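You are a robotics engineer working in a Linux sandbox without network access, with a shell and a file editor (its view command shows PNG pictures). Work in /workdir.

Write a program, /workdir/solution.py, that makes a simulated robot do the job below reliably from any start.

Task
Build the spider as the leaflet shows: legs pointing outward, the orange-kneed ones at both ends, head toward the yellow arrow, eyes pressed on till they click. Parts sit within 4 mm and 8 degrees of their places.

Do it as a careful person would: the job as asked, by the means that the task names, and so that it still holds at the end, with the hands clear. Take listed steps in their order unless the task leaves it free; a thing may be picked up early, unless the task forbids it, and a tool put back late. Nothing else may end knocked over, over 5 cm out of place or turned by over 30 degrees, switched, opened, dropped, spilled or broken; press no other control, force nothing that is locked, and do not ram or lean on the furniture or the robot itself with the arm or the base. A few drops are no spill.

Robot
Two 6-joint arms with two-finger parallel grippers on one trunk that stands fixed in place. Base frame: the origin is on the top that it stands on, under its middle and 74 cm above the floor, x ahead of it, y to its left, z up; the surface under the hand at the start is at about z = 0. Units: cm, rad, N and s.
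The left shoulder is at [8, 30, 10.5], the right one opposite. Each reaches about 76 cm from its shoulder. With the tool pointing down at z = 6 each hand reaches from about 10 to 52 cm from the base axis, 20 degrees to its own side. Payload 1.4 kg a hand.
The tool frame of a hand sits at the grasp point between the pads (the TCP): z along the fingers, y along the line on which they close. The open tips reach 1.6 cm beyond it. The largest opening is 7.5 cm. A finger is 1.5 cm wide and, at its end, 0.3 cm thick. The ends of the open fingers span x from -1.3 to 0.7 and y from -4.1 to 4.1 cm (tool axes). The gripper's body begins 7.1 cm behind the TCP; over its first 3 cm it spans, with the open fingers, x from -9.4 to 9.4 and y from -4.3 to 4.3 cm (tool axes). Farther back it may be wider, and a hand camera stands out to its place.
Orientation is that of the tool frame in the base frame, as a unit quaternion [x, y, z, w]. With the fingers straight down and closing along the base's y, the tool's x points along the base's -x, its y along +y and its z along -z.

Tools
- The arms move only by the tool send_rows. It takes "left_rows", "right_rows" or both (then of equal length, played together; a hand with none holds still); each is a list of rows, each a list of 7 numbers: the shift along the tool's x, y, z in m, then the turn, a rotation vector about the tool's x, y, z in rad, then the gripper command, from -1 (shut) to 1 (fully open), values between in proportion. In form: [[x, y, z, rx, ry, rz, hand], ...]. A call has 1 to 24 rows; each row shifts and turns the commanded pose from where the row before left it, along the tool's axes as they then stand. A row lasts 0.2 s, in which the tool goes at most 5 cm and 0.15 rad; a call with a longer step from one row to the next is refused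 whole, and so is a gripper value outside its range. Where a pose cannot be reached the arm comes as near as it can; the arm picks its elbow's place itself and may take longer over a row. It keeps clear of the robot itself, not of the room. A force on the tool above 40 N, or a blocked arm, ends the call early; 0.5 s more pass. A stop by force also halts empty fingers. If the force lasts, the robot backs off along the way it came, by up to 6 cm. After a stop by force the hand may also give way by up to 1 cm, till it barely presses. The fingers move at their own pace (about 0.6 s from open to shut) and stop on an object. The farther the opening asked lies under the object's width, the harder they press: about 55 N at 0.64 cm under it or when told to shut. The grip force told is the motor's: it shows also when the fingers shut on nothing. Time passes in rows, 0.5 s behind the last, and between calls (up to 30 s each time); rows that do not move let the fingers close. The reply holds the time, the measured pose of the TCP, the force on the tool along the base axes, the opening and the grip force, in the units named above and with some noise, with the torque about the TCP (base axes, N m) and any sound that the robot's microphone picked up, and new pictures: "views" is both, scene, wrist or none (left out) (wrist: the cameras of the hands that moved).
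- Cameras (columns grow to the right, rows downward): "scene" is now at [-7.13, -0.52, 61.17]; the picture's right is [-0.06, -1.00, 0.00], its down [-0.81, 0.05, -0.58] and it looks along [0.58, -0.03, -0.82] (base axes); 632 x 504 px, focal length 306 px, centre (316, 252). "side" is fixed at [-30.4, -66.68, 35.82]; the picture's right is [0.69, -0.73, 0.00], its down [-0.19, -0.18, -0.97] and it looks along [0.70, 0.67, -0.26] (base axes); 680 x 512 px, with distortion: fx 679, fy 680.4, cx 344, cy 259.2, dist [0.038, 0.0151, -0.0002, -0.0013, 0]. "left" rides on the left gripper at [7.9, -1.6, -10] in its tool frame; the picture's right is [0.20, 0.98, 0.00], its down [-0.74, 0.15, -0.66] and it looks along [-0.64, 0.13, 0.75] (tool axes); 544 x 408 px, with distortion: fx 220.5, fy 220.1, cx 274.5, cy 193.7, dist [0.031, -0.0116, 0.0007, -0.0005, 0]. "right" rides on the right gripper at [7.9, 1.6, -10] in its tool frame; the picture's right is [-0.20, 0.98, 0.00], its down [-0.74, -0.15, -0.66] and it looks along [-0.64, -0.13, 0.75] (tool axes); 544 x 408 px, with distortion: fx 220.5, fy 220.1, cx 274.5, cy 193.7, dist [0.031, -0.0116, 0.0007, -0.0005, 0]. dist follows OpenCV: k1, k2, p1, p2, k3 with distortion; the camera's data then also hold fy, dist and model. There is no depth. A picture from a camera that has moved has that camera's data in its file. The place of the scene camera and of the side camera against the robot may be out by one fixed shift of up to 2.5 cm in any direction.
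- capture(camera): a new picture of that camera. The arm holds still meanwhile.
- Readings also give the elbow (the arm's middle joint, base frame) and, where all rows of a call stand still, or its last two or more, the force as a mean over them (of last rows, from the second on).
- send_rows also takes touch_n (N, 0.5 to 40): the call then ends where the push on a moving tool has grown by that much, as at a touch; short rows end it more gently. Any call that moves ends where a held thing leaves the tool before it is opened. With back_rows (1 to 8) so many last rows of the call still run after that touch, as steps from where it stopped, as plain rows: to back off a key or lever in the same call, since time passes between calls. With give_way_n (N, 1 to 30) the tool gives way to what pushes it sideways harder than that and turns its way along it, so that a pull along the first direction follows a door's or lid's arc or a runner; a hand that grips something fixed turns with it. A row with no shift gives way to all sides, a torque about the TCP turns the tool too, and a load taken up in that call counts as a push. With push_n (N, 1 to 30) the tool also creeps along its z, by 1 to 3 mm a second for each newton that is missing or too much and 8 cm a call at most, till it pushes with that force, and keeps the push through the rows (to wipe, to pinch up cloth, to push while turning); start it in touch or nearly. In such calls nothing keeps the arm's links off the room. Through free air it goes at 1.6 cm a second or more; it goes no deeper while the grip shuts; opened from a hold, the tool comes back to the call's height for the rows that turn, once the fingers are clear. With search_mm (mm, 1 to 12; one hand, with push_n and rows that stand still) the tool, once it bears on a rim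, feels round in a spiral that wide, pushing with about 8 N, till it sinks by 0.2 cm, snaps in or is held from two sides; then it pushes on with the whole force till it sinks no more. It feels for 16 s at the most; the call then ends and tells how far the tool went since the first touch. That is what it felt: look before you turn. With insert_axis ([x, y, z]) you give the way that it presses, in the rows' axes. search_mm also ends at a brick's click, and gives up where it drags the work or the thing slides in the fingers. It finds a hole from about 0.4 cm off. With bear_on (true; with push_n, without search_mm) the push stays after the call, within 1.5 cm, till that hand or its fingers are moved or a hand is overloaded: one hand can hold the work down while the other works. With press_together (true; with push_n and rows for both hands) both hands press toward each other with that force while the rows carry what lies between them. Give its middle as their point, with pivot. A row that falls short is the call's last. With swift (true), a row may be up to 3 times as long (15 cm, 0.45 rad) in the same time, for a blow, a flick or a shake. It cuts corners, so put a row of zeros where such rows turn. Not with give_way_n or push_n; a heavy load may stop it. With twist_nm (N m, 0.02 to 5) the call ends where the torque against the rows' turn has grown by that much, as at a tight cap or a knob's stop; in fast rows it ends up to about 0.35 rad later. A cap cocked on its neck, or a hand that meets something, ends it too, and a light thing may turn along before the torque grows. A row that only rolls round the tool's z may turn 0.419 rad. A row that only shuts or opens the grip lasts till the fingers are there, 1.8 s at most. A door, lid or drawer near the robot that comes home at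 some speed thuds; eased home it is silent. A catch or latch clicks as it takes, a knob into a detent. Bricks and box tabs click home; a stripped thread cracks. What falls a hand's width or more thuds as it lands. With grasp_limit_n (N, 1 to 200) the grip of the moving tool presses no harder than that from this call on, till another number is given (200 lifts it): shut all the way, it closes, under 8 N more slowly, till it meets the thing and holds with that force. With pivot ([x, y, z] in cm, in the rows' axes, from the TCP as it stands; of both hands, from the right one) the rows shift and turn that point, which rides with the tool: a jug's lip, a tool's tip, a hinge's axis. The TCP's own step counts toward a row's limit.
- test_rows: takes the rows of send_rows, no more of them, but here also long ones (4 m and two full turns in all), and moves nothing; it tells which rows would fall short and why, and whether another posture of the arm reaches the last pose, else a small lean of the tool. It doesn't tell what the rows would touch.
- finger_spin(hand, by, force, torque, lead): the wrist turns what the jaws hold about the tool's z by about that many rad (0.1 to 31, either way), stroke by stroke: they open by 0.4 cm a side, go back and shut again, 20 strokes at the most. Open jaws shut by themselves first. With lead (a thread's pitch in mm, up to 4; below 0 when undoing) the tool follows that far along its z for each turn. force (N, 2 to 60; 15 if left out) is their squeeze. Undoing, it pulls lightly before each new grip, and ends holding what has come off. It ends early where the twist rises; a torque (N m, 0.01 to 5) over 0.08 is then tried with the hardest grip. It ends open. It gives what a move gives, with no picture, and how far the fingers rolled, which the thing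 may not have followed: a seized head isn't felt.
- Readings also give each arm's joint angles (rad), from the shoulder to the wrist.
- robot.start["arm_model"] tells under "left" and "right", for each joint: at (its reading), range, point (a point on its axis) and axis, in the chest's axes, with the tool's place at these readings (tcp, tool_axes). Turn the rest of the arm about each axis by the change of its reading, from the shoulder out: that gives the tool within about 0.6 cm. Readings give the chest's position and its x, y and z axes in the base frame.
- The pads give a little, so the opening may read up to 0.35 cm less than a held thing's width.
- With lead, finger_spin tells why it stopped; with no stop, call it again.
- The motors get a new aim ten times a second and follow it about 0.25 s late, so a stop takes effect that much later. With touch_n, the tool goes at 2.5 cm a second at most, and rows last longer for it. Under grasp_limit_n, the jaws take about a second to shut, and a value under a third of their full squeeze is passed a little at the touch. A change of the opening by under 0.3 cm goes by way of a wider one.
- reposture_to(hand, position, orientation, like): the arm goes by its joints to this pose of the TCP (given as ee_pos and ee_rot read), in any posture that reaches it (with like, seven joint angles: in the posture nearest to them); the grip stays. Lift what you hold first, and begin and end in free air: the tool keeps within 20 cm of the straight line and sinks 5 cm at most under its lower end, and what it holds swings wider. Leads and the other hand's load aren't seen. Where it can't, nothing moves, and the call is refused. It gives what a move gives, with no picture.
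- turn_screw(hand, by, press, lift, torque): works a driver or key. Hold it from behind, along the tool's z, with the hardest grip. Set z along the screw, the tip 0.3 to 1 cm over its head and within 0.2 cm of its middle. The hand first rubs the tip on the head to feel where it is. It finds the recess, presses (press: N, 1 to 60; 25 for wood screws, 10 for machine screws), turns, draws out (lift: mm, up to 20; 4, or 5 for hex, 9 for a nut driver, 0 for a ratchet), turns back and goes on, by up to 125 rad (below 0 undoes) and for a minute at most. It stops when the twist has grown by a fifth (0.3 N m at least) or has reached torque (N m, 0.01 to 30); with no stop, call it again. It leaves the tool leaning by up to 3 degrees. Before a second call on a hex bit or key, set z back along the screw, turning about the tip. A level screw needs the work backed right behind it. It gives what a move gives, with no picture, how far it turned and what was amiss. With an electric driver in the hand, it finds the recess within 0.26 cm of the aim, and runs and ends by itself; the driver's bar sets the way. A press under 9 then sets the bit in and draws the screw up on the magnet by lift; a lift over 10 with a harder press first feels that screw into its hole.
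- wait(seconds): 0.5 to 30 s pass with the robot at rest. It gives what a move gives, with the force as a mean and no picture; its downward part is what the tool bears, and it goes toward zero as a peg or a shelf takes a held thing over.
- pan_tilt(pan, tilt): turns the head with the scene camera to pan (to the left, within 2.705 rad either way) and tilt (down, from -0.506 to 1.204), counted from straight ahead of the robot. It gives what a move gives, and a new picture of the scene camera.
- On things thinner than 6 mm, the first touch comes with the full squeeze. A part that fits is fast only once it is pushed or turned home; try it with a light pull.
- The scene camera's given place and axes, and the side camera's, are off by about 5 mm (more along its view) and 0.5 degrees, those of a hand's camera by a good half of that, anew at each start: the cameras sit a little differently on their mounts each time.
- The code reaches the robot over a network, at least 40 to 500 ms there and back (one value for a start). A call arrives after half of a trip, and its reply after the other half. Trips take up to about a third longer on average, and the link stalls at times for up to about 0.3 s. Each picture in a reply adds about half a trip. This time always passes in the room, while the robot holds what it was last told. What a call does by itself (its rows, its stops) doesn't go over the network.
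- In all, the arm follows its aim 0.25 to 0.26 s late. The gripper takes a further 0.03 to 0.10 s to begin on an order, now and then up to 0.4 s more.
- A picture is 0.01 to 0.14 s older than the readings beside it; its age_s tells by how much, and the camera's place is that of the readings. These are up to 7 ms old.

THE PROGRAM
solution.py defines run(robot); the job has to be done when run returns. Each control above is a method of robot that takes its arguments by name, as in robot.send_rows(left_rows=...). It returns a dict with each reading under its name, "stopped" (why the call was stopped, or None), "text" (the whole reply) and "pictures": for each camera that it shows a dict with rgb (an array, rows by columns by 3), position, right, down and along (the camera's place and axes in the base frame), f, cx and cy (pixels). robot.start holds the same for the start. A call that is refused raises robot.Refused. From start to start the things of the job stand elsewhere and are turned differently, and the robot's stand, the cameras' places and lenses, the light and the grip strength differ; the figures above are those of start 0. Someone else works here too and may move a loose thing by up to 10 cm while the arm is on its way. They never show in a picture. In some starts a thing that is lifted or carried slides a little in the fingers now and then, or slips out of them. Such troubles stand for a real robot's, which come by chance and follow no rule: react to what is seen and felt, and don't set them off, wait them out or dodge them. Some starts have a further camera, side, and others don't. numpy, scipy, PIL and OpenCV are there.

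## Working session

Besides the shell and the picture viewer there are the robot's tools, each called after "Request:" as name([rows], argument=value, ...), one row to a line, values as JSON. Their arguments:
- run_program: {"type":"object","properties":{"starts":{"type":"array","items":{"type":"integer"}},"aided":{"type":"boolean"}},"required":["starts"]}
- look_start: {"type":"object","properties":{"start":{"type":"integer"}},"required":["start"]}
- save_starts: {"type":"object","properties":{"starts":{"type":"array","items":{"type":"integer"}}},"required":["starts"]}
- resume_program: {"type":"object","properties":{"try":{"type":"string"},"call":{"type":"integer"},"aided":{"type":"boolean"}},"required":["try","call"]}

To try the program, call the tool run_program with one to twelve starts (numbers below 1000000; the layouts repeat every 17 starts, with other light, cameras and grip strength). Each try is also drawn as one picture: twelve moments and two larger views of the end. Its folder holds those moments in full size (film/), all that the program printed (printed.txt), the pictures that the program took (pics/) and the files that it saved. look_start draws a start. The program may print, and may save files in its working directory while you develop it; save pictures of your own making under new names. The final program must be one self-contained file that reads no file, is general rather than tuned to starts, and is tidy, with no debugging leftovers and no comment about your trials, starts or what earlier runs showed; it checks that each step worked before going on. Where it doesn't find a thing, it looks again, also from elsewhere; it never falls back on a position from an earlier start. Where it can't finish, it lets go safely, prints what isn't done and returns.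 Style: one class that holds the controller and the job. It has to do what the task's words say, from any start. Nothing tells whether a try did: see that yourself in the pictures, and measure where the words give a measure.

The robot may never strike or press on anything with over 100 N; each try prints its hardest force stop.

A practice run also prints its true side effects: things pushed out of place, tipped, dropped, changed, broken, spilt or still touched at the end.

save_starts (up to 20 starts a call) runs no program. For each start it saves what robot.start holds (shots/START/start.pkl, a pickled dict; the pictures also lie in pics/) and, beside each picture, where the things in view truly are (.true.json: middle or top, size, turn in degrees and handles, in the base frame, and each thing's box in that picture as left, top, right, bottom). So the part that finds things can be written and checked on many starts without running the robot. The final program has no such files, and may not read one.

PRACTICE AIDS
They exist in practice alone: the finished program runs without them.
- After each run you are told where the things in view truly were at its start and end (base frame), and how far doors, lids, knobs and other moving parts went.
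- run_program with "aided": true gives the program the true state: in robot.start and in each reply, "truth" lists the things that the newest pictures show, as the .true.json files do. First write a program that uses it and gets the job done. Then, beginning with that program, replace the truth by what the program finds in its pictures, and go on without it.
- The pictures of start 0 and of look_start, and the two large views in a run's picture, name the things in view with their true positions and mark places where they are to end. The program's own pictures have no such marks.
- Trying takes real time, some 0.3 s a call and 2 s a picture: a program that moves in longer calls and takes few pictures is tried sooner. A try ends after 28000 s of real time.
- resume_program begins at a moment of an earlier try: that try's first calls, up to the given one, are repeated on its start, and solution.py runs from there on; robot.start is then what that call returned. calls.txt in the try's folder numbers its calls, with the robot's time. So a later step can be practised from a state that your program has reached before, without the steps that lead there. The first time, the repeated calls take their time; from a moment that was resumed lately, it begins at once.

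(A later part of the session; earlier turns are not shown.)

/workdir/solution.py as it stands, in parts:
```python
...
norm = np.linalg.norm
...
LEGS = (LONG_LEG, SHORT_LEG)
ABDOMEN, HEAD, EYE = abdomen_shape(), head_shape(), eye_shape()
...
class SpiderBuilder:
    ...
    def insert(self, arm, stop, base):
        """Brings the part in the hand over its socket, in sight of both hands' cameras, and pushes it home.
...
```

Request:
run_program(starts=[1708,34009,6811,90112,255013,12254,680015])

```text
start 1708: the program ran to its end; ended at 1517 s after 715 calls; force stops 0; side effects: none; picture: runs/041_start1708/film.png
truly, at the start (base frame, cm): web board middle [35.6, -0.2, 2.6], turned -86.0 degrees; long spider leg middle [45.6, -32.1, 6.1], turned -5.0 degrees; long spider leg middle [46.0, -27.9, 6.1], turned -5.0 degrees; short spider leg middle [43.9, -36.1, 5.5], turned -5.0 degrees; short spider leg middle [45.0, -23.6, 5.5], turned -5.0 degrees; short spider leg middle [40.8, 22.4, 5.5], turned 1.0 degrees; short spider leg middle [40.6, 30.8, 5.5], turned 1.0 degrees; long spider leg middle [42.0, 26.6, 6.1], turned 1.0 degrees; long spider leg middle [41.9, 35.0, 6.1], turned 1.0 degrees; spider abdomen middle [22.1, -37.3, 3.6], turned -118.0 degrees; spider head middle [24.2, 34.4, 3.8], turned -11.0 degrees; spider eye middle [18.3, 28.0, 1.0], turned 0.0 degrees; spider eye middle [31.7, 25.6, 2.2], turned -44.0 degrees; parts stand middle [39.3, -29.4, 2.4], turned -95.0 degrees; parts stand middle [35.4, 28.6, 2.4], turned -89.0 degrees; yellow plug middle [34.9, -46.0, 0.7], turned 176.0 degrees
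truly, at the end (base frame, cm): web board middle [35.6, -0.2, 2.6], turned -86.0 degrees; long spider leg middle [43.2, 6.2, 6.5], turned 43.0 degrees; long spider leg middle [27.0, 4.9, 6.5], turned 146.0 degrees; short spider leg middle [37.6, 7.1, 5.9], turned 77.0 degrees; short spider leg middle [32.6, 6.7, 5.9], turned 110.0 degrees; short spider leg middle [38.6, -7.1, 5.9], turned -69.0 degrees; short spider leg middle [33.5, -7.5, 5.9], turned -103.0 degrees; long spider leg middle [27.8, -6.4, 6.5], turned -138.0 degrees; long spider leg middle [44.1, -5.3, 6.5], turned -34.0 degrees; spider abdomen middle [45.7, 0.5, 5.4], turned -87.0 degrees; spider head middle [28.0, -0.7, 4.5], turned -86.0 degrees; spider eye middle [28.6, 0.5, 7.3], turned -101.0 degrees; spider eye middle [28.8, -1.8, 7.3], turned -142.0 degrees; parts stand middle [35.5, 28.6, 2.4], turned -89.0 degrees; parts stand middle [39.3, -29.4, 2.4], turned -95.0 degrees; yellow plug middle [34.9, -46.0, 0.7], turned 176.0 degrees
truly, parts that move: brown prop box lid flap turns from 90 (shut) to 0 (open) degrees: 0 at the start, 0 to 0 on the way, 0 at the end; brown prop box left lid wing turns from 90 (shut) to 0 (open) degrees: 0 at the start, 0 to 0 on the way, 0 at the end
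there is no free way for the left arm
the eye had to be pushed out of a corner
The spider is built.

start 34009: the program ran to its end; ended at 2079 s after 891 calls; force stops 0; side effects: none; picture: runs/041_start34009/film.png
truly, at the start (base frame, cm): web board middle [39.3, 39.4, 2.6], turned -90.0 degrees; long spider leg middle [35.8, 8.9, 6.1], turned 11.0 degrees; long spider leg middle [35.0, 13.0, 6.1], turned 11.0 degrees; short spider leg middle [35.3, 4.5, 5.5], turned 11.0 degrees; short spider leg middle [32.8, 16.9, 5.5], turned 11.0 degrees; short spider leg middle [40.5, 61.9, 5.5], turned -4.0 degrees; short spider leg middle [41.0, 70.3, 5.5], turned -4.0 degrees; long spider leg middle [42.1, 66.0, 6.1], turned -4.0 degrees; long spider leg middle [42.6, 74.4, 6.1], turned -4.0 degrees; spider abdomen middle [14.0, -3.3, 3.6], turned -66.0 degrees; spider head middle [9.0, 70.0, 2.1], turned 112.0 degrees; spider eye middle [19.5, 59.7, 1.0], turned -35.0 degrees; spider eye middle [31.3, 59.2, 1.0], turned 52.0 degrees; blue plug middle [39.1, -26.2, 0.7], turned 180.0 degrees; red plug middle [30.7, -23.2, 0.7], turned 180.0 degrees; black plug middle [22.3, -25.2, 0.7], turned 180.0 degrees
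truly, at the end (base frame, cm): web board middle [39.3, 39.4, 2.6], turned -90.0 degrees; long spider leg middle [47.6, 44.9, 6.5], turned 36.0 degrees; long spider leg middle [47.5, 33.7, 6.5], turned -38.0 degrees; short spider leg middle [36.7, 32.4, 5.9], turned -108.0 degrees; short spider leg middle [42.0, 46.5, 5.9], turned 71.0 degrees; short spider leg middle [41.9, 32.3, 5.9], turned -73.0 degrees; short spider leg middle [36.9, 46.6, 5.9], turned 106.0 degrees; long spider leg middle [31.2, 33.7, 6.5], turned -141.0 degrees; long spider leg middle [31.2, 45.2, 6.5], turned 142.0 degrees; spider abdomen middle [49.5, 39.4, 5.4], turned -90.0 degrees; spider head middle [31.7, 39.5, 4.5], turned -91.0 degrees; spider eye middle [32.4, 38.3, 7.3], turned -135.0 degrees; spider eye middle [32.5, 40.6, 7.3], turned 91.0 degrees; red plug middle [30.7, -23.2, 0.7], turned 180.0 degrees; blue plug middle [39.1, -26.2, 0.7], turned 180.0 degrees; black plug middle [22.3, -25.2, 0.7], turned 180.0 degrees
the abdomen is no longer where it was
the right hand finds no place to look from
the right hand finds no place to look from
The spider is built.

start 6811: the program ran to its end; ended at 1268 s after 619 calls; force stops 0; side effects: none; picture: runs/041_start6811/film.png
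truly, at the start (base frame, cm): web board middle [32.0, 2.0, 2.6], turned 87.0 degrees; long spider leg middle [38.3, -29.0, 6.1], turned 22.0 degrees; long spider leg middle [36.7, -25.1, 6.1], turned 22.0 degrees; short spider leg middle [38.6, -33.4, 5.5], turned 22.0 degrees; short spider leg middle [33.9, -21.7, 5.5], turned 22.0 degrees; short spider leg middle [43.8, 22.2, 5.5], turned 0.0 degrees; short spider leg middle [43.8, 30.6, 5.5], turned 0.0 degrees; long spider leg middle [45.1, 26.4, 6.1], turned 0.0 degrees; long spider leg middle [45.1, 34.8, 6.1], turned 0.0 degrees; spider abdomen middle [26.9, -43.3, 3.6], turned -4.0 degrees; spider head middle [32.7, 32.3, 3.8], turned 167.0 degrees; spider eye middle [23.8, 25.7, 2.2], turned -111.0 degrees; spider eye middle [31.7, 22.0, 2.2], turned -94.0 degrees; parts stand middle [38.5, 28.5, 2.4], turned -90.0 degrees; parts stand middle [31.4, -29.5, 2.4], turned -68.0 degrees; yellow plug middle [34.2, -47.8, 0.7], turned -162.0 degrees
truly, at the end (base frame, cm): web board middle [32.0, 2.0, 2.6], turned 87.0 degrees; long spider leg middle [40.4, 7.3, 6.5], turned 35.0 degrees; long spider leg middle [24.1, 8.2, 6.5], turned 138.0 degrees; short spider leg middle [34.9, 9.0, 5.9], turned 70.0 degrees; short spider leg middle [29.8, 9.3, 5.9], turned 104.0 degrees; short spider leg middle [29.1, -4.9, 5.9], turned -110.0 degrees; short spider leg middle [34.1, -5.2, 5.9], turned -76.0 degrees; long spider leg middle [39.8, -4.1, 6.5], turned -41.0 degrees; long spider leg middle [23.5, -3.2, 6.5], turned -145.0 degrees; spider abdomen middle [21.8, 2.6, 5.4], turned 87.0 degrees; spider head middle [39.6, 1.6, 4.5], turned 87.0 degrees; spider eye middle [38.8, 0.5, 7.3], turned -150.0 degrees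; spider eye middle [38.9, 2.8, 7.3], turned -159.0 degrees; parts stand middle [31.4, -29.5, 2.4], turned -68.0 degrees; parts stand middle [38.5, 28.5, 2.4], turned -90.0 degrees; yellow plug middle [34.2, -47.8, 0.7], turned -162.0 degrees
The spider is built.

start 90112: the program ran to its end; ended at 1602 s after 700 calls; force stops 0; side effects: none; picture: runs/041_start90112/film.png
truly, at the start (base frame, cm): web board middle [36.7, 1.9, 2.6], turned -87.0 degrees; long spider leg middle [44.8, -31.7, 6.1], turned -3.0 degrees; long spider leg middle [45.0, -27.5, 6.1], turned -3.0 degrees; short spider leg middle [43.2, -35.8, 5.5], turned -3.0 degrees; short spider leg middle [43.9, -23.3, 5.5], turned -3.0 degrees; short spider leg middle [43.4, 21.6, 5.5], turned -1.0 degrees; short spider leg middle [43.5, 30.0, 5.5], turned -1.0 degrees; long spider leg middle [44.8, 25.8, 6.1], turned -1.0 degrees; long spider leg middle [44.9, 34.2, 6.1], turned -1.0 degrees; spider abdomen middle [17.7, -31.6, 3.6], turned 142.0 degrees; spider head middle [21.9, 28.7, 3.8], turned -79.0 degrees; spider eye middle [29.0, 21.1, 2.2], turned 163.0 degrees; spider eye middle [34.9, 26.5, 2.2], turned -7.0 degrees; parts stand middle [38.2, 28.0, 2.4], turned -91.0 degrees; parts stand middle [38.3, -29.2, 2.4], turned -93.0 degrees; yellow plug middle [34.9, -46.0, 0.7], turned 176.0 degrees
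truly, at the end (base frame, cm): web board middle [36.7, 1.9, 2.6], turned -87.0 degrees; long spider leg middle [44.5, 8.1, 6.5], turned 42.0 degrees; long spider leg middle [28.2, 7.2, 6.5], turned 146.0 degrees; short spider leg middle [38.9, 9.1, 5.9], turned 76.0 degrees; short spider leg middle [33.8, 8.9, 5.9], turned 110.0 degrees; short spider leg middle [39.8, -5.0, 5.9], turned -68.0 degrees; short spider leg middle [34.5, -5.3, 5.9], turned -105.0 degrees; long spider leg middle [28.8, -4.2, 6.5], turned -139.0 degrees; long spider leg middle [45.2, -3.4, 6.5], turned -35.0 degrees; spider abdomen middle [46.9, 2.4, 5.4], turned -88.0 degrees; spider head middle [29.1, 1.6, 4.5], turned -87.0 degrees; spider eye middle [29.8, 0.4, 7.3], turned 143.0 degrees; spider eye middle [29.7, 2.7, 7.3], turned -13.0 degrees; parts stand middle [38.3, -29.3, 2.4], turned -93.0 degrees; parts stand middle [38.2, 28.0, 2.4], turned -91.0 degrees; yellow plug middle [34.9, -46.0, 0.7], turned 176.0 degrees
truly, parts that move: brown prop box lid flap turns from 90 (shut) to 0 (open) degrees: 0 at the start, 0 to 0 on the way, 0 at the end; brown prop box left lid wing turns from 90 (shut) to 0 (open) degrees: 0 at the start, 0 to 0 on the way, 0 at the end; brown prop box lid turns from 90 (shut) to 0 (open) degrees: 0 at the start, 0 to 0 on the way, 0 at the end
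The spider is built.

start 255013: the program ran to its end; ended at 1284 s after 639 calls; force stops 0; side effects: none; picture: runs/041_start255013/film.png
truly, at the start (base frame, cm): web board middle [34.0, -0.3, 2.6], turned -93.0 degrees; long spider leg middle [43.2, -29.8, 6.1], turned 0.0 degrees; long spider leg middle [43.1, -25.6, 6.1], turned 0.0 degrees; short spider leg middle [41.8, -34.0, 5.5], turned 0.0 degrees; short spider leg middle [41.8, -21.4, 5.5], turned 0.0 degrees; short spider leg middle [40.0, 21.6, 5.5], turned -13.0 degrees; short spider leg middle [41.9, 29.8, 5.5], turned -13.0 degrees; long spider leg middle [42.3, 25.4, 6.1], turned -13.0 degrees; long spider leg middle [44.1, 33.6, 6.1], turned -13.0 degrees; spider abdomen middle [36.6, -45.2, 3.6], turned -130.0 degrees; spider head middle [24.2, 33.0, 3.8], turned -159.0 degrees; spider eye middle [20.5, 25.2, 2.2], turned 91.0 degrees; spider eye middle [30.0, 29.4, 2.2], turned -43.0 degrees; parts stand middle [36.6, -27.8, 2.4], turned -90.0 degrees; parts stand middle [36.3, 28.9, 2.4], turned -103.0 degrees; yellow plug middle [30.5, -47.5, 0.7], turned 159.0 degrees
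truly, at the end (base frame, cm): web board middle [34.0, -0.3, 2.6], turned -93.0 degrees; long spider leg middle [26.0, 5.8, 6.5], turned 140.0 degrees; long spider leg middle [42.3, 5.1, 6.5], turned 36.0 degrees; short spider leg middle [31.8, 6.9, 5.9], turned 104.0 degrees; short spider leg middle [36.8, 6.6, 5.9], turned 71.0 degrees; short spider leg middle [31.1, -7.3, 5.9], turned -109.0 degrees; short spider leg middle [36.2, -7.5, 5.9], turned -75.0 degrees; long spider leg middle [41.8, -6.5, 6.5], turned -41.0 degrees; long spider leg middle [25.5, -5.6, 6.5], turned -145.0 degrees; spider abdomen middle [44.2, -0.8, 5.4], turned -92.0 degrees; spider head middle [26.3, 0.1, 4.5], turned -92.0 degrees; spider eye middle [27.1, 1.2, 7.3], turned -46.0 degrees; spider eye middle [27.0, -1.1, 7.3], turned -97.0 degrees; parts stand middle [36.3, 28.9, 2.4], turned -103.0 degrees; parts stand middle [36.6, -27.8, 2.4], turned -90.0 degrees; yellow plug middle [30.5, -47.5, 0.7], turned 159.0 degrees
The spider is built.

start 12254: the program ran to its end; ended at 1958 s after 752 calls; force stops 0; side effects: none; picture: runs/041_start12254/film.png
truly, at the start (base frame, cm): web board middle [34.9, 0.4, 2.6], turned 80.0 degrees; long spider leg middle [38.5, -31.8, 6.1], turned 2.0 degrees; long spider leg middle [38.3, -27.6, 6.1], turned 2.0 degrees; short spider leg middle [37.3, -36.1, 5.5], turned 2.0 degrees; short spider leg middle [36.8, -23.5, 5.5], turned 2.0 degrees; short spider leg middle [44.9, 22.5, 5.5], turned 1.0 degrees; short spider leg middle [44.8, 30.9, 5.5], turned 1.0 degrees; long spider leg middle [46.2, 26.8, 6.1], turned 1.0 degrees; long spider leg middle [46.1, 35.2, 6.1], turned 1.0 degrees; spider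 abdomen middle [26.2, -36.0, 4.8], turned 173.0 degrees; spider head middle [14.1, 27.6, 2.1], turned 127.0 degrees; spider eye middle [20.2, 27.5, 1.0], turned -127.0 degrees; spider eye middle [27.5, 25.7, 2.2], turned -86.0 degrees; parts stand middle [39.6, 28.8, 2.4], turned -89.0 degrees; parts stand middle [31.8, -29.9, 2.4], turned -88.0 degrees; yellow plug middle [34.9, -46.0, 0.7], turned 176.0 degrees
truly, at the end (base frame, cm): web board middle [34.9, 0.4, 2.6], turned 80.0 degrees; long spider leg middle [43.9, 4.6, 6.5], turned 28.0 degrees; long spider leg middle [27.8, 7.3, 6.5], turned 133.0 degrees; short spider leg middle [38.6, 7.0, 5.9], turned 64.0 degrees; short spider leg middle [33.6, 7.8, 5.9], turned 97.0 degrees; short spider leg middle [31.2, -6.2, 5.9], turned -117.0 degrees; short spider leg middle [36.2, -7.0, 5.9], turned -83.0 degrees; long spider leg middle [42.0, -6.6, 6.5], turned -47.0 degrees; long spider leg middle [25.8, -3.8, 6.5], turned -152.0 degrees; spider abdomen middle [24.8, 2.1, 5.4], turned 81.0 degrees; spider head middle [42.4, -0.9, 4.5], turned 80.0 degrees; spider eye middle [41.5, -1.9, 7.3], turned 68.0 degrees; spider eye middle [41.9, 0.4, 7.3], turned -4.0 degrees; parts stand middle [31.8, -29.9, 2.4], turned -88.0 degrees; parts stand middle [39.6, 28.8, 2.4], turned -89.0 degrees; yellow plug middle [34.9, -46.0, 0.7], turned 176.0 degrees
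truly, parts that move: brown prop box lid flap turns from 90 (shut) to 0 (open) degrees: 0 at the start, 0 to 0 on the way, 0 at the end; brown prop box left lid wing turns from 90 (shut) to 0 (open) degrees: 0 at the start, 0 to 0 on the way, 0 at the end; brown prop box lid turns from 90 (shut) to 0 (open) degrees: 0 at the start, 0 to 0 on the way, 0 at the end
The spider is built.

start 680015: the program ran to its end; ended at 1601 s after 703 calls; force stops 0; side effects: none; picture: runs/041_start680015/film.png
truly, at the start (base frame, cm): web board middle [39.4, -1.4, 2.6], turned -91.0 degrees; long spider leg middle [43.0, -32.3, 6.1], turned -1.0 degrees; long spider leg middle [43.1, -28.4, 6.1], turned -3.0 degrees; short spider leg middle [41.5, -36.5, 5.5], turned -1.0 degrees; short spider leg middle [41.8, -23.9, 5.5], turned -1.0 degrees; short spider leg middle [42.9, 22.1, 5.5], turned 0.0 degrees; short spider leg middle [42.9, 30.5, 5.5], turned 0.0 degrees; long spider leg middle [44.2, 26.3, 6.1], turned 0.0 degrees; long spider leg middle [44.2, 34.7, 6.1], turned 0.0 degrees; spider abdomen middle [29.7, -33.8, 4.8], turned 7.0 degrees; spider head middle [30.9, 32.4, 3.8], turned 48.0 degrees; spider eye middle [23.7, 17.8, 1.0], turned 8.0 degrees; spider eye middle [27.7, 18.3, 0.8], turned -167.0 degrees; parts stand middle [37.7, 28.3, 2.4], turned -90.0 degrees; parts stand middle [36.5, -30.0, 2.4], turned -91.0 degrees; yellow plug middle [34.9, -46.0, 0.7], turned 176.0 degrees
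truly, at the end (base frame, cm): web board middle [39.4, -1.4, 2.6], turned -91.0 degrees; long spider leg middle [47.5, 4.3, 6.5], turned 38.0 degrees; long spider leg middle [31.3, 4.5, 6.5], turned 141.0 degrees; short spider leg middle [42.1, 5.6, 5.9], turned 71.0 degrees; short spider leg middle [37.0, 5.8, 5.9], turned 104.0 degrees; short spider leg middle [41.8, -8.5, 5.9], turned -73.0 degrees; short spider leg middle [36.8, -8.4, 5.9], turned -107.0 degrees; long spider leg middle [31.1, -7.0, 6.5], turned -142.0 degrees; long spider leg middle [47.5, -7.1, 6.5], turned -37.0 degrees; spider abdomen middle [49.5, -1.5, 5.4], turned -92.0 degrees; spider head middle [31.7, -1.2, 4.5], turned -93.0 degrees; spider eye middle [32.4, -2.4, 7.3], turned -100.0 degrees; spider eye middle [32.5, -0.1, 7.3], turned -20.0 degrees; parts stand middle [36.5, -30.0, 2.4], turned -91.0 degrees; parts stand middle [37.7, 28.3, 2.4], turned -90.0 degrees; yellow plug middle [34.9, -46.0, 0.7], turned 176.0 degrees
the left arm stopped: stopped in row 3 (left hand): the held thing left the tool; the commanded pose is now the measured one
the eye has slipped out of the fingers
The spider is built.
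```

```bash
cd /workdir && cmp solution.py tmp/final_v2.py && echo same && ls runs | tail -8 && cat > dev/measure.py <<'E'
# end poses (copied from the run replies) against the leaflet's places on the board
import numpy as np
R=lambda a:np.array([[np.cos(np.radians(a)),-np.sin(np.radians(a))],[np.sin(np.radians(a)),np.cos(np.radians(a))]])
P=[]
for x,y,h,L,z in ((1.66,3.01,52.5,6.65,6.5),(2.12,1.04,17,5.25,5.9),(2.12,-1.04,-17,5.25,5.9),(1.66,-3.01,-52.5,6.65,6.5)):
    for s in (1,-1):
        a=90-s*(90-h); P.append((*(np.array([s*x,y])+R(a)[:,0]*L),z,a))
P+=[(0,10.17,5.4,0),(0,-7.62,4.5,0),(1.16,-6.9,7.3,np.nan),(-1.16,-6.9,7.3,np.nan)]; P=np.array(P)
def check(name,text):
    v=np.array(text.split(),float); b,parts=v[:3],v[3:].reshape(-1,4); loc=np.c_[(parts[:,:2]-b[:2])@R(b[2]),parts[:,2]]
    d=np.linalg.norm(loc[:,None]-P[:,:3],axis=2); k=d.argmin(1); a=abs((parts[:,3]-b[2]-P[k,3]+180)%360-180)
    print(name,'places filled',len(set(k)),'worst %.1f mm %.1f deg'%(10*d.min(1).max(),np.nanmax(a)))
E
cd dev && python - <<'E'
from measure import check
check(1708,'35.6 -.2 -86 43.2 6.2 6.5 43 27 4.9 6.5 146 37.6 7.1 5.9 77 32.6 6.7 5.9 110 38.6 -7.1 5.9 -69 33.5 -7.5 5.9 -103 27.8 -6.4 6.5 -138 44.1 -5.3 6.5 -34 45.7 .5 5.4 -87 28 -.7 4.5 -86 28.6 .5 7.3 0 28.8 -1.8 7.3 0')
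check(34009,'39.3 39.4 -90 47.6 44.9 6.5 36 47.5 33.7 6.5 -38 36.7 32.4 5.9 -108 42 46.5 5.9 71 41.9 32.3 5.9 -73 36.9 46.6 5.9 106 31.2 33.7 6.5 -141 31.2 45.2 6.5 142 49.5 39.4 5.4 -90 31.7 39.5 4.5 -91 32.4 38.3 7.3 0 32.5 40.6 7.3 0')
check(6811,'32 2 87 40.4 7.3 6.5 35 24.1 8.2 6.5 138 34.9 9 5.9 70 29.8 9.3 5.9 104 29.1 -4.9 5.9 -110 34.1 -5.2 5.9 -76 39.8 -4.1 6.5 -41 23.5 -3.2 6.5 -145 21.8 2.6 5.4 87 39.6 1.6 4.5 87 38.8 .5 7.3 0 38.9 2.8 7.3 0')
check(90112,'36.7 1.9 -87 44.5 8.1 6.5 42 28.2 7.2 6.5 146 38.9 9.1 5.9 76 33.8 8.9 5.9 110 39.8 -5 5.9 -68 34.5 -5.3 5.9 -105 28.8 -4.2 6.5 -139 45.2 -3.4 6.5 -35 46.9 2.4 5.4 -88 29.1 1.6 4.5 -87 29.8 .4 7.3 0 29.7 2.7 7.3 0')
check(255013,'34 -.3 -93 26 5.8 6.5 140 42.3 5.1 6.5 36 31.8 6.9 5.9 104 36.8 6.6 5.9 71 31.1 -7.3 5.9 -109 36.2 -7.5 5.9 -75 41.8 -6.5 6.5 -41 25.5 -5.6 6.5 -145 44.2 -.8 5.4 -92 26.3 .1 4.5 -92 27.1 1.2 7.3 0 27 -1.1 7.3 0')
check(12254,'34.9 .4 80 43.9 4.6 6.5 28 27.8 7.3 6.5 133 38.6 7 5.9 64 33.6 7.8 5.9 97 31.2 -6.2 5.9 -117 36.2 -7 5.9 -83 42 -6.6 6.5 -47 25.8 -3.8 6.5 -152 24.8 2.1 5.4 81 42.4 -.9 4.5 80 41.5 -1.9 7.3 0 41.9 .4 7.3 0')
check(680015,'39.4 -1.4 -91 47.5 4.3 6.5 38 31.3 4.5 6.5 141 42.1 5.6 5.9 71 37 5.8 5.9 104 41.8 -8.5 5.9 -73 36.8 -8.4 5.9 -107 31.1 -7 6.5 -142 47.5 -7.1 6.5 -37 49.5 -1.5 5.4 -92 31.7 -1.2 4.5 -93 32.4 -2.4 7.3 0 32.5 -.1 7.3 0')
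print([(n,n%17) for n in (7666,119010,27203,374000,9354,56107,850002)])
E
```

```text
same
040_start8510
041_start12254
041_start1708
041_start255013
041_start34009
041_start680015
041_start6811
041_start90112
1708 places filled 12 worst 3.0 mm 1.5 deg
34009 places filled 12 worst 2.1 mm 2.0 deg
6811 places filled 12 worst 1.8 mm 1.5 deg
90112 places filled 12 worst 1.9 mm 2.0 deg
255013 places filled 12 worst 3.0 mm 1.5 deg
12254 places filled 12 worst 1.7 mm 1.0 deg
680015 places filled 12 worst 3.2 mm 2.0 deg
[(7666, 16), (119010, 10), (27203, 3), (374000, 0), (9354, 4), (56107, 7), (850002, 2)]
```

```bash
cd /workdir/dev && python - <<'E'
import sys; sys.path.insert(0,'/workdir')
from solution import *
for s in (*LEGS,ABDOMEN,HEAD): print(s.name,((s.corners.min(0)+s.corners.max(0))/2).round(2))
import measure as m
np.set_printoptions(precision=1,suppress=True,linewidth=170)
for t in ('35.6 -.2 -86 43.2 6.2 6.5 43 27 4.9 6.5 146 37.6 7.1 5.9 77 32.6 6.7 5.9 110 38.6 -7.1 5.9 -69 33.5 -7.5 5.9 -103 27.8 -6.4 6.5 -138 44.1 -5.3 6.5 -34 45.7 .5 5.4 -87 28 -.7 4.5 -86 28.6 .5 7.3 0 28.8 -1.8 7.3 0','34 -.3 -93 26 5.8 6.5 140 42.3 5.1 6.5 36 31.8 6.9 5.9 104 36.8 6.6 5.9 71 31.1 -7.3 5.9 -109 36.2 -7.5 5.9 -75 41.8 -6.5 6.5 -41 25.5 -5.6 6.5 -145 44.2 -.8 5.4 -92 26.3 .1 4.5 -92 27.1 1.2 7.3 0 27 -1.1 7.3 0','39.4 -1.4 -91 47.5 4.3 6.5 38 31.3 4.5 6.5 141 42.1 5.6 5.9 71 37 5.8 5.9 104 41.8 -8.5 5.9 -73 36.8 -8.4 5.9 -107 31.1 -7 6.5 -142 47.5 -7.1 6.5 -37 49.5 -1.5 5.4 -92 31.7 -1.2 4.5 -93 32.4 -2.4 7.3 0 32.5 -.1 7.3 0'):
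    v=np.array(t.split(),float); b,p=v[:3],v[3:].reshape(-1,4); loc=np.c_[(p[:,:2]-b[:2])@m.R(b[2]),p[:,2]]
    k=np.linalg.norm(loc[:,None]-m.P[:,:3],axis=2).argmin(0); e=(loc[k]-m.P[:,:3])[:,:2]*10
    print(np.array([x@m.R(np.nan_to_num(a)) for x,a in zip(e,m.P[:,3])]).T)
E
```

```text
long leg [ 6.65 -0.01  1.38]
short leg [ 5.3  -0.01  0.79]
abdomen [0.   0.42 2.08]
head [ 0.   -0.7   0.94]
[[-1.5 -1.2 -0.6 -0.2  0.  -0.6 -1.  -0.6  0.1 -0.3 -0.4 -0.3]
 [-0.8  2.7 -0.5  0.7 -0.3 -0.5 -0.1 -0.2 -0.5  0.   0.  -0.3]]
[[-0.9 -1.5 -0.6 -1.4 -0.1 -0.6 -0.4 -0.  -0.3  0.   0.1  0.2]
 [-1.6  2.6  0.2  1.   0.4  0.2  0.7  0.4  0.4 -0.9 -0.5 -0.7]]
[[-1.6 -1.5 -0.9 -0.9 -1.2  0.  -0.5 -0.4 -0.8 -0.7 -0.4 -0.2]
 [ 0.7  2.8 -0.2 -0.3  0.7 -0.5  0.8 -0.9 -0.7 -0.8 -0.8 -0.2]]
```

Request:
run_program(starts=[7666,119010,27203,374000,9354,56107,850002])

```text
start 7666: the program ran to its end; ended at 1464 s after 677 calls; force stops 0; side effects: none; picture: runs/042_start7666/film.png
truly, at the start (base frame, cm): web board middle [35.3, -0.4, 2.6], turned -87.0 degrees; long spider leg middle [39.5, -32.2, 6.1], turned -8.0 degrees; long spider leg middle [39.8, -28.4, 6.1], turned -13.0 degrees; short spider leg middle [37.6, -35.8, 5.5], turned -6.0 degrees; short spider leg middle [39.0, -23.3, 5.5], turned -6.0 degrees; short spider leg middle [44.8, 20.6, 5.5], turned 2.0 degrees; short spider leg middle [44.5, 29.0, 5.5], turned 2.0 degrees; long spider leg middle [46.0, 24.9, 6.1], turned 2.0 degrees; long spider leg middle [45.7, 33.3, 6.1], turned 2.0 degrees; spider abdomen middle [25.7, -23.3, 4.8], turned -74.0 degrees; spider head middle [21.0, 33.0, 2.6], turned -116.0 degrees; spider eye middle [21.5, 19.0, 1.0], turned -25.0 degrees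; spider eye middle [20.6, 22.2, 0.8], turned -9.0 degrees; parts stand middle [39.4, 26.8, 2.4], turned -88.0 degrees; parts stand middle [33.1, -29.0, 2.4], turned -96.0 degrees; yellow plug middle [34.9, -46.0, 0.7], turned 176.0 degrees
truly, at the end (base frame, cm): web board middle [35.3, -0.4, 2.6], turned -87.0 degrees; long spider leg middle [26.8, 4.9, 6.5], turned 145.0 degrees; long spider leg middle [43.1, 5.8, 6.5], turned 42.0 degrees; short spider leg middle [32.5, 6.6, 5.9], turned 109.0 degrees; short spider leg middle [37.5, 6.8, 5.9], turned 75.0 degrees; short spider leg middle [33.1, -7.6, 5.9], turned -104.0 degrees; short spider leg middle [38.3, -7.3, 5.9], turned -69.0 degrees; long spider leg middle [43.7, -5.7, 6.5], turned -35.0 degrees; long spider leg middle [27.4, -6.5, 6.5], turned -139.0 degrees; spider abdomen middle [45.5, 0.1, 5.4], turned -87.0 degrees; spider head middle [27.6, -0.8, 4.5], turned -87.0 degrees; spider eye middle [28.4, -1.9, 7.3], turned -129.0 degrees; spider eye middle [28.3, 0.4, 7.3], turned -23.0 degrees; parts stand middle [33.1, -29.0, 2.4], turned -96.0 degrees; parts stand middle [39.4, 26.8, 2.4], turned -88.0 degrees; yellow plug middle [34.9, -46.0, 0.7], turned 176.0 degrees
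truly, parts that move: brown prop box lid flap turns from 90 (shut) to 0 (open) degrees: 0 at the start, 0 to 0 on the way, 0 at the end; brown prop box left lid wing turns from 90 (shut) to 0 (open) degrees: 0 at the start, 0 to 0 on the way, 0 at the end
The spider is built.

start 119010: the program ran to its end; ended at 1582 s after 710 calls; force stops 0; side effects: none; picture: runs/042_start119010/film.png
truly, at the start (base frame, cm): web board middle [37.6, 0.0, 2.6], turned -90.0 degrees; long spider leg middle [34.9, -30.2, 6.1], turned -1.0 degrees; long spider leg middle [34.9, -26.0, 6.1], turned -1.0 degrees; short spider leg middle [33.5, -34.4, 5.5], turned -1.0 degrees; short spider leg middle [33.6, -21.8, 5.5], turned -1.0 degrees; short spider leg middle [42.8, 23.0, 5.5], turned 0.0 degrees; short spider leg middle [42.8, 31.4, 5.5], turned 0.0 degrees; long spider leg middle [44.2, 27.2, 6.1], turned 0.0 degrees; long spider leg middle [44.1, 35.6, 6.1], turned 0.0 degrees; spider abdomen middle [17.8, -22.9, 4.8], turned 56.0 degrees; spider head middle [23.2, 45.0, 2.1], turned 125.0 degrees; spider eye middle [22.2, 19.6, 1.0], turned -42.0 degrees; spider eye middle [34.5, 28.9, 2.2], turned -99.0 degrees; parts stand middle [37.6, 29.2, 2.4], turned -90.0 degrees; parts stand middle [28.3, -28.0, 2.4], turned -91.0 degrees; yellow plug middle [34.9, -46.0, 0.7], turned 176.0 degrees
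truly, at the end (base frame, cm): web board middle [37.6, 0.0, 2.6], turned -90.0 degrees; long spider leg middle [45.8, 5.7, 6.5], turned 38.0 degrees; long spider leg middle [29.5, 5.7, 6.5], turned 142.0 degrees; short spider leg middle [40.2, 7.1, 5.9], turned 73.0 degrees; short spider leg middle [35.0, 7.1, 5.9], turned 107.0 degrees; short spider leg middle [40.4, -7.0, 5.9], turned -71.0 degrees; short spider leg middle [35.1, -7.1, 5.9], turned -106.0 degrees; long spider leg middle [29.5, -5.8, 6.5], turned -142.0 degrees; long spider leg middle [45.8, -5.6, 6.5], turned -37.0 degrees; spider abdomen middle [47.8, 0.0, 5.4], turned -89.0 degrees; spider head middle [30.0, 0.0, 4.5], turned -90.0 degrees; spider eye middle [30.7, 1.1, 7.3], turned -42.0 degrees; spider eye middle [30.7, -1.2, 7.3], turned 179.0 degrees; parts stand middle [37.6, 29.2, 2.4], turned -90.0 degrees; parts stand middle [28.3, -28.0, 2.4], turned -91.0 degrees; yellow plug middle [34.9, -46.0, 0.7], turned 176.0 degrees
truly, parts that move: brown prop box lid flap turns from 90 (shut) to 0 (open) degrees: 0 at the start, 0 to 0 on the way, 0 at the end; brown prop box left lid wing turns from 90 (shut) to 0 (open) degrees: 0 at the start, 0 to 0 on the way, 0 at the end
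there is no free way for the right arm
there is no free way for the right arm
The spider is built.

start 27203: the program ran to its end; ended at 2078 s after 821 calls; force stops 0; side effects: none; picture: runs/042_start27203/film.png
truly, at the start (base frame, cm): web board middle [33.8, -0.5, 2.6], turned -93.0 degrees; long spider leg middle [42.9, -31.4, 6.1], turned -6.0 degrees; long spider leg middle [43.4, -27.2, 6.1], turned -6.0 degrees; short spider leg middle [41.2, -35.4, 5.5], turned -6.0 degrees; short spider leg middle [42.5, -22.9, 5.5], turned -6.0 degrees; short spider leg middle [37.7, 22.1, 5.5], turned 2.0 degrees; short spider leg middle [37.3, 30.5, 5.5], turned 2.0 degrees; long spider leg middle [38.9, 26.3, 6.1], turned 2.0 degrees; long spider leg middle [38.5, 34.7, 6.1], turned 2.0 degrees; spider abdomen middle [29.1, -31.2, 4.8], turned 16.0 degrees; spider head middle [12.4, 33.4, 2.0], turned -121.0 degrees; spider eye middle [23.8, 22.0, 2.2], turned -115.0 degrees; spider eye middle [27.1, 16.2, 0.8], turned 114.0 degrees; parts stand middle [36.6, -28.6, 2.4], turned -96.0 degrees; parts stand middle [32.2, 28.1, 2.4], turned -88.0 degrees; yellow plug middle [34.9, -46.0, 0.7], turned 176.0 degrees
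truly, at the end (base frame, cm): web board middle [33.8, -0.5, 2.6], turned -93.0 degrees; long spider leg middle [42.3, 4.8, 6.5], turned 35.0 degrees; long spider leg middle [26.0, 5.6, 6.5], turned 139.0 degrees; short spider leg middle [36.7, 6.5, 5.9], turned 70.0 degrees; short spider leg middle [31.7, 6.7, 5.9], turned 104.0 degrees; short spider leg middle [36.2, -7.7, 5.9], turned -74.0 degrees; short spider leg middle [31.0, -7.5, 5.9], turned -109.0 degrees; long spider leg middle [25.4, -5.8, 6.5], turned -144.0 degrees; long spider leg middle [41.7, -6.6, 6.5], turned -42.0 degrees; spider abdomen middle [44.0, -0.9, 5.4], turned -92.0 degrees; spider head middle [26.2, -0.1, 4.5], turned -93.0 degrees; spider eye middle [26.9, -1.3, 7.3], turned -140.0 degrees; spider eye middle [27.0, 1.0, 7.3], turned 115.0 degrees; parts stand middle [32.2, 28.1, 2.4], turned -88.0 degrees; parts stand middle [36.6, -28.6, 2.4], turned -96.0 degrees; yellow plug middle [34.9, -46.0, 0.7], turned 176.0 degrees
truly, parts that move: brown prop box lid flap turns from 90 (shut) to 0 (open) degrees: 0 at the start, 0 to 0 on the way, 0 at the end; brown prop box lid turns from 90 (shut) to 0 (open) degrees: 0 at the start, 0 to 0 on the way, 0 at the end; brown prop box right lid wing turns from 90 (shut) to 0 (open) degrees: 0 at the start, 0 to 0 on the way, 0 at the end; brown prop box left lid wing turns from 90 (shut) to 0 (open) degrees: 0 at the start, 0 to 0 on the way, 0 at the end
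the head lies where no hand can get at it
the head had to be pushed out of a corner
the eye has escaped the fingers
The spider is built.

start 374000: the program ran to its end; ended at 1472 s after 628 calls; force stops 0; side effects: none; picture: runs/042_start374000/film.png
truly, at the start (base frame, cm): web board middle [34.7, 1.5, 2.6], turned -93.0 degrees; long spider leg middle [37.9, -27.8, 6.1], turned 5.0 degrees; long spider leg middle [37.6, -23.7, 6.1], turned 5.0 degrees; short spider leg middle [37.0, -32.1, 5.5], turned 5.0 degrees; short spider leg middle [35.9, -19.6, 5.5], turned 5.0 degrees; short spider leg middle [44.5, 21.9, 5.5], turned 0.0 degrees; short spider leg middle [44.4, 30.3, 5.5], turned 0.0 degrees; long spider leg middle [45.8, 26.1, 6.1], turned 0.0 degrees; long spider leg middle [45.7, 34.5, 6.1], turned 0.0 degrees; spider abdomen middle [23.8, -36.6, 3.6], turned -96.0 degrees; spider head middle [30.1, 33.9, 3.8], turned 47.0 degrees; spider eye middle [25.9, 21.4, 2.2], turned -53.0 degrees; spider eye middle [35.8, 20.2, 2.2], turned 4.0 degrees; parts stand middle [39.2, 28.2, 2.4], turned -90.0 degrees; parts stand middle [31.2, -26.3, 2.4], turned -85.0 degrees; yellow plug middle [34.9, -46.0, 0.7], turned 176.0 degrees
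truly, at the end (base frame, cm): web board middle [34.7, 1.5, 2.6], turned -93.0 degrees; long spider leg middle [43.1, 6.8, 6.5], turned 36.0 degrees; long spider leg middle [26.8, 7.6, 6.5], turned 139.0 degrees; short spider leg middle [37.6, 8.5, 5.9], turned 70.0 degrees; short spider leg middle [32.5, 8.7, 5.9], turned 103.0 degrees; short spider leg middle [31.9, -5.5, 5.9], turned -109.0 degrees; short spider leg middle [36.9, -5.7, 5.9], turned -75.0 degrees; long spider leg middle [42.5, -4.6, 6.5], turned -41.0 degrees; long spider leg middle [26.2, -3.8, 6.5], turned -145.0 degrees; spider abdomen middle [44.8, 1.0, 5.4], turned -93.0 degrees; spider head middle [27.0, 1.9, 4.5], turned -91.0 degrees; spider eye middle [27.7, 0.7, 7.3], turned -178.0 degrees; spider eye middle [27.8, 3.0, 7.3], turned -130.0 degrees; parts stand middle [31.2, -26.3, 2.4], turned -85.0 degrees; parts stand middle [39.2, 28.2, 2.4], turned -90.0 degrees; yellow plug middle [34.9, -46.0, 0.7], turned 176.0 degrees
The spider is built.

start 9354: the program ran to its end; ended at 1516 s after 654 calls; force stops 0; side effects: none; picture: runs/042_start9354/film.png
truly, at the start (base frame, cm): web board middle [35.8, -1.7, 2.6], turned -93.0 degrees; long spider leg middle [46.1, -33.1, 6.1], turned 5.0 degrees; long spider leg middle [45.7, -28.9, 6.1], turned 5.0 degrees; short spider leg middle [45.2, -37.4, 5.5], turned 5.0 degrees; short spider leg middle [44.0, -24.8, 5.5], turned 5.0 degrees; short spider leg middle [44.3, 22.5, 5.5], turned -3.0 degrees; short spider leg middle [44.7, 30.9, 5.5], turned -3.0 degrees; long spider leg middle [45.8, 26.6, 6.1], turned -3.0 degrees; long spider leg middle [46.2, 35.0, 6.1], turned -3.0 degrees; spider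 abdomen middle [24.0, -36.9, 4.8], turned 124.0 degrees; spider head middle [28.9, 37.6, 3.8], turned 56.0 degrees; spider eye middle [28.7, 19.7, 1.0], turned -118.0 degrees; spider eye middle [36.2, 19.8, 1.0], turned -130.0 degrees; parts stand middle [39.4, 29.0, 2.4], turned -93.0 degrees; parts stand middle [39.4, -31.6, 2.4], turned -85.0 degrees; yellow plug middle [34.9, -46.0, 0.7], turned 176.0 degrees
truly, at the end (base frame, cm): web board middle [35.8, -1.7, 2.6], turned -93.0 degrees; long spider leg middle [28.0, 4.5, 6.5], turned 138.0 degrees; long spider leg middle [44.3, 3.5, 6.5], turned 34.0 degrees; short spider leg middle [33.7, 5.6, 5.9], turned 103.0 degrees; short spider leg middle [38.8, 5.2, 5.9], turned 69.0 degrees; short spider leg middle [38.0, -8.9, 5.9], turned -76.0 degrees; short spider leg middle [32.9, -8.7, 5.9], turned -110.0 degrees; long spider leg middle [27.2, -6.9, 6.5], turned -146.0 degrees; long spider leg middle [43.6, -7.9, 6.5], turned -42.0 degrees; spider abdomen middle [45.9, -2.2, 5.4], turned -95.0 degrees; spider head middle [28.1, -1.2, 4.5], turned -93.0 degrees; spider eye middle [28.8, -2.4, 7.3], turned -119.0 degrees; spider eye middle [28.9, -0.1, 7.3], turned -121.0 degrees; parts stand middle [39.4, 29.0, 2.4], turned -93.0 degrees; parts stand middle [39.4, -31.6, 2.4], turned -85.0 degrees; yellow plug middle [34.9, -46.0, 0.7], turned 176.0 degrees
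The spider is built.

start 56107: the program ran to its end; ended at 1767 s after 750 calls; force stops 0; side effects: none; picture: runs/042_start56107/film.png
truly, at the start (base frame, cm): web board middle [38.2, -1.2, 2.6], turned -89.0 degrees; long spider leg middle [46.0, -30.8, 6.1], turned 8.0 degrees; long spider leg middle [45.4, -26.6, 6.1], turned 8.0 degrees; short spider leg middle [45.2, -35.1, 5.5], turned 8.0 degrees; short spider leg middle [43.5, -22.6, 5.5], turned 8.0 degrees; short spider leg middle [42.5, 21.9, 5.5], turned 0.0 degrees; short spider leg middle [42.5, 30.3, 5.5], turned 0.0 degrees; long spider leg middle [43.8, 26.1, 6.1], turned 0.0 degrees; long spider leg middle [43.8, 34.5, 6.1], turned 0.0 degrees; spider abdomen middle [26.0, -35.7, 4.8], turned -94.0 degrees; spider head middle [26.2, 43.1, 2.1], turned -96.0 degrees; spider eye middle [28.3, 17.1, 1.0], turned -54.0 degrees; spider eye middle [41.8, 17.5, 1.0], turned -169.0 degrees; parts stand middle [37.3, 28.2, 2.4], turned -90.0 degrees; parts stand middle [39.2, -29.6, 2.4], turned -82.0 degrees; yellow plug middle [34.9, -46.0, 0.7], turned 176.0 degrees
truly, at the end (base frame, cm): web board middle [38.2, -1.2, 2.6], turned -89.0 degrees; long spider leg middle [29.8, 4.3, 6.5], turned 144.0 degrees; long spider leg middle [46.2, 4.7, 6.5], turned 40.0 degrees; short spider leg middle [35.5, 5.8, 5.9], turned 108.0 degrees; short spider leg middle [40.6, 6.0, 5.9], turned 74.0 degrees; short spider leg middle [40.9, -8.2, 5.9], turned -72.0 degrees; short spider leg middle [35.8, -8.4, 5.9], turned -105.0 degrees; long spider leg middle [30.1, -7.1, 6.5], turned -141.0 degrees; long spider leg middle [46.5, -6.7, 6.5], turned -37.0 degrees; spider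 abdomen middle [48.4, -1.0, 5.4], turned -88.0 degrees; spider head middle [30.6, -1.4, 4.5], turned -89.0 degrees; spider eye middle [31.3, -0.2, 7.3], turned -4.0 degrees; spider eye middle [31.3, -2.5, 7.3], turned 90.0 degrees; parts stand middle [37.3, 28.2, 2.4], turned -90.0 degrees; parts stand middle [39.2, -29.6, 2.4], turned -82.0 degrees; yellow plug middle [34.9, -46.0, 0.7], turned 176.0 degrees
truly, parts that move: brown prop box lid flap turns from 90 (shut) to 0 (open) degrees: 0 at the start, 0 to 0 on the way, 0 at the end
The spider is built.

start 850002: the program ran to its end; ended at 1423 s after 692 calls; force stops 0; side effects: none; picture: runs/042_start850002/film.png
truly, at the start (base frame, cm): web board middle [39.3, -2.5, 2.6], turned -91.0 degrees; long spider leg middle [44.6, -32.0, 6.1], turned 11.0 degrees; long spider leg middle [43.8, -27.9, 6.1], turned 11.0 degrees; short spider leg middle [44.1, -36.4, 5.5], turned 11.0 degrees; short spider leg middle [41.7, -24.0, 5.5], turned 11.0 degrees; short spider leg middle [44.3, 21.7, 5.5], turned 0.0 degrees; short spider leg middle [44.3, 30.1, 5.5], turned 0.0 degrees; long spider leg middle [45.7, 25.9, 6.1], turned 0.0 degrees; long spider leg middle [45.7, 34.3, 6.1], turned 0.0 degrees; spider abdomen middle [31.1, -43.6, 3.6], turned 1.0 degrees; spider head middle [23.8, 37.2, 2.6], turned -64.0 degrees; spider eye middle [21.2, 19.3, 1.0], turned -26.0 degrees; spider eye middle [24.9, 20.6, 2.2], turned 141.0 degrees; parts stand middle [39.1, 28.0, 2.4], turned -90.0 degrees; parts stand middle [37.8, -31.2, 2.4], turned -79.0 degrees; yellow plug middle [37.1, -49.7, 0.7], turned -173.0 degrees
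truly, at the end (base frame, cm): web board middle [39.3, -2.5, 2.6], turned -91.0 degrees; long spider leg middle [31.3, 3.3, 6.5], turned 141.0 degrees; long spider leg middle [47.6, 3.0, 6.5], turned 37.0 degrees; short spider leg middle [37.0, 4.6, 5.9], turned 105.0 degrees; short spider leg middle [42.1, 4.5, 5.9], turned 71.0 degrees; short spider leg middle [41.8, -9.7, 5.9], turned -73.0 degrees; short spider leg middle [36.8, -9.6, 5.9], turned -107.0 degrees; long spider leg middle [31.1, -8.1, 6.5], turned -142.0 degrees; long spider leg middle [47.4, -8.4, 6.5], turned -39.0 degrees; spider abdomen middle [49.5, -2.7, 5.4], turned -92.0 degrees; spider head middle [31.7, -2.4, 4.5], turned -91.0 degrees; spider eye middle [32.5, -1.2, 7.3], turned 15.0 degrees; spider eye middle [32.4, -3.5, 7.3], turned 27.0 degrees; parts stand middle [39.1, 28.0, 2.4], turned -90.0 degrees; parts stand middle [37.8, -31.2, 2.4], turned -79.0 degrees; green plug middle [26.5, -48.0, 0.7], turned 176.0 degrees
the eye is no longer where it was
The spider is built.
```

```bash
cd /workdir && cmp solution.py tmp/final_v2.py && cmp solution.py runs/042_start27203/solution.py && echo same && cd dev && python - <<'E'
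from measure import check
check(7666,'35.3 -.4 -87 26.8 4.9 6.5 145 43.1 5.8 6.5 42 32.5 6.6 5.9 109 37.5 6.8 5.9 75 33.1 -7.6 5.9 -104 38.3 -7.3 5.9 -69 43.7 -5.7 6.5 -35 27.4 -6.5 6.5 -139 45.5 .1 5.4 -87 27.6 -.8 4.5 -87 28.4 -1.9 7.3 0 28.3 .4 7.3 0')
check(119010,'37.6 0 -90 45.8 5.7 6.5 38 29.5 5.7 6.5 142 40.2 7.1 5.9 73 35 7.1 5.9 107 40.4 -7 5.9 -71 35.1 -7.1 5.9 -106 29.5 -5.8 6.5 -142 45.8 -5.6 6.5 -37 47.8 0 5.4 -89 30 0 4.5 -90 30.7 1.1 7.3 0 30.7 -1.2 7.3 0')
check(27203,'33.8 -.5 -93 42.3 4.8 6.5 35 26 5.6 6.5 139 36.7 6.5 5.9 70 31.7 6.7 5.9 104 36.2 -7.7 5.9 -74 31 -7.5 5.9 -109 25.4 -5.8 6.5 -144 41.7 -6.6 6.5 -42 44 -.9 5.4 -92 26.2 -.1 4.5 -93 26.9 -1.3 7.3 0 27 1 7.3 0')
check(374000,'34.7 1.5 -93 43.1 6.8 6.5 36 26.8 7.6 6.5 139 37.6 8.5 5.9 70 32.5 8.7 5.9 103 31.9 -5.5 5.9 -109 36.9 -5.7 5.9 -75 42.5 -4.6 6.5 -41 26.2 -3.8 6.5 -145 44.8 1 5.4 -93 27 1.9 4.5 -91 27.7 .7 7.3 0 27.8 3 7.3 0')
check(9354,'35.8 -1.7 -93 28 4.5 6.5 138 44.3 3.5 6.5 34 33.7 5.6 5.9 103 38.8 5.2 5.9 69 38 -8.9 5.9 -76 32.9 -8.7 5.9 -110 27.2 -6.9 6.5 -146 43.6 -7.9 6.5 -42 45.9 -2.2 5.4 -95 28.1 -1.2 4.5 -93 28.8 -2.4 7.3 0 28.9 -.1 7.3 0')
check(56107,'38.2 -1.2 -89 29.8 4.3 6.5 144 46.2 4.7 6.5 40 35.5 5.8 5.9 108 40.6 6 5.9 74 40.9 -8.2 5.9 -72 35.8 -8.4 5.9 -105 30.1 -7.1 6.5 -141 46.5 -6.7 6.5 -37 48.4 -1 5.4 -88 30.6 -1.4 4.5 -89 31.3 -.2 7.3 0 31.3 -2.5 7.3 0')
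check(850002,'39.3 -2.5 -91 31.3 3.3 6.5 141 47.6 3 6.5 37 37 4.6 5.9 105 42.1 4.5 5.9 71 41.8 -9.7 5.9 -73 36.8 -9.6 5.9 -107 31.1 -8.1 6.5 -142 47.4 -8.4 6.5 -39 49.5 -2.7 5.4 -92 31.7 -2.4 4.5 -91 32.5 -1.2 7.3 0 32.4 -3.5 7.3 0')
import cv2,glob,numpy as np
ims=[]
for d in sorted(glob.glob('/workdir/runs/04[12]_*')):
    f=max(glob.glob(d+'/pics/*_scene.png'),key=lambda p:int(p.split('/')[-1].split('_')[0])); im=cv2.imread(f); b,g,r=cv2.blur(im,(3,3)).astype(float).transpose(2,0,1)
    m=cv2.GaussianBlur(((b>1.05*g)&(r>g)&(b>60)).astype('f4'),(0,0),45); y,x=np.unravel_index(m.argmax(),m.shape)
    c=cv2.resize(cv2.getRectSubPix(im,(150,150),(float(x),float(y-12))),(300,300),interpolation=cv2.INTER_CUBIC); c=(255*(c/255.)**.75).astype('u1'); cv2.putText(c,d.split('start')[-1],(4,16),0,.55,(0,255,255),2); ims.append(c)
ims.append(ims[0]*0); cv2.imwrite('/workdir/tmp/a.png',np.vstack([np.hstack(ims[i:i+5]) for i in (0,5,10)]))
E
cd .. && grep -n -E 'open\(|pickle|imwrite|truth|DEV' solution.py; grep -n '#' solution.py | grep -v -- '----' | cut -c1-130; grep -v 'is built' runs/04[12]*/printed.txt | cut -c6-150
```

```text
same
7666 places filled 12 worst 1.9 mm 1.5 deg
119010 places filled 12 worst 2.7 mm 2.0 deg
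27203 places filled 12 worst 2.1 mm 2.0 deg
374000 places filled 12 worst 1.8 mm 2.0 deg
9354 places filled 12 worst 1.9 mm 2.0 deg
56107 places filled 12 worst 1.9 mm 1.5 deg
850002 places filled 12 worst 2.0 mm 1.5 deg
168:# A finger in sections: z, least x, greatest x and thickness, in the tool's axes.
342:WIDE = 7.5  # the largest opening of the fingers
343:AJAR = 2.6  # their opening while a hand only looks
344:EMPTY = 0.3  # under this opening they hold nothing
345:LET_GO = 0.6  # by so much they open to let go
346:BACK = 5.0  # from so far back a hand comes to a grasp
347:HOVER = 0.45  # so high over its socket a part is lined up
348:FAR = 3.0  # gaps wider than this aren't measured
349:REGRASP = 12  # the cost of putting a part down and taking it anew
350:FOLDED = np.radians([0, -25, 88, 80, 0, 0])  # a posture with the hand high above the table
351:ROCKING = np.radians(1.1) * np.array([1, 1, -1, 1, 1, 1])  # a swing that frees the joints from friction
1279:            self.identify(part, views)  # This finds the middle from which the next search starts.
041_start1708/printed.txt:there is no free way for the left arm
041_start1708/printed.txt:the eye had to be pushed out of a corner
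041_start34009/printed.txt:the abdomen is no longer where it was
041_start34009/printed.txt:the right hand finds no place to look from
041_start34009/printed.txt:the right hand finds no place to look from
041_start680015/printed.txt:the left arm stopped: stopped in row 3 (left hand): the held thing left the tool; the commanded pose is now the measu
041_start680015/printed.txt:the eye has slipped out of the fingers
042_start119010/printed.txt:there is no free way for the right arm
042_start119010/printed.txt:there is no free way for the right arm
042_start27203/printed.txt:the head lies where no hand can get at it
042_start27203/printed.txt:the head had to be pushed out of a corner
042_start27203/printed.txt:the eye has escaped the fingers
042_start850002/printed.txt:the eye is no longer where it was
```

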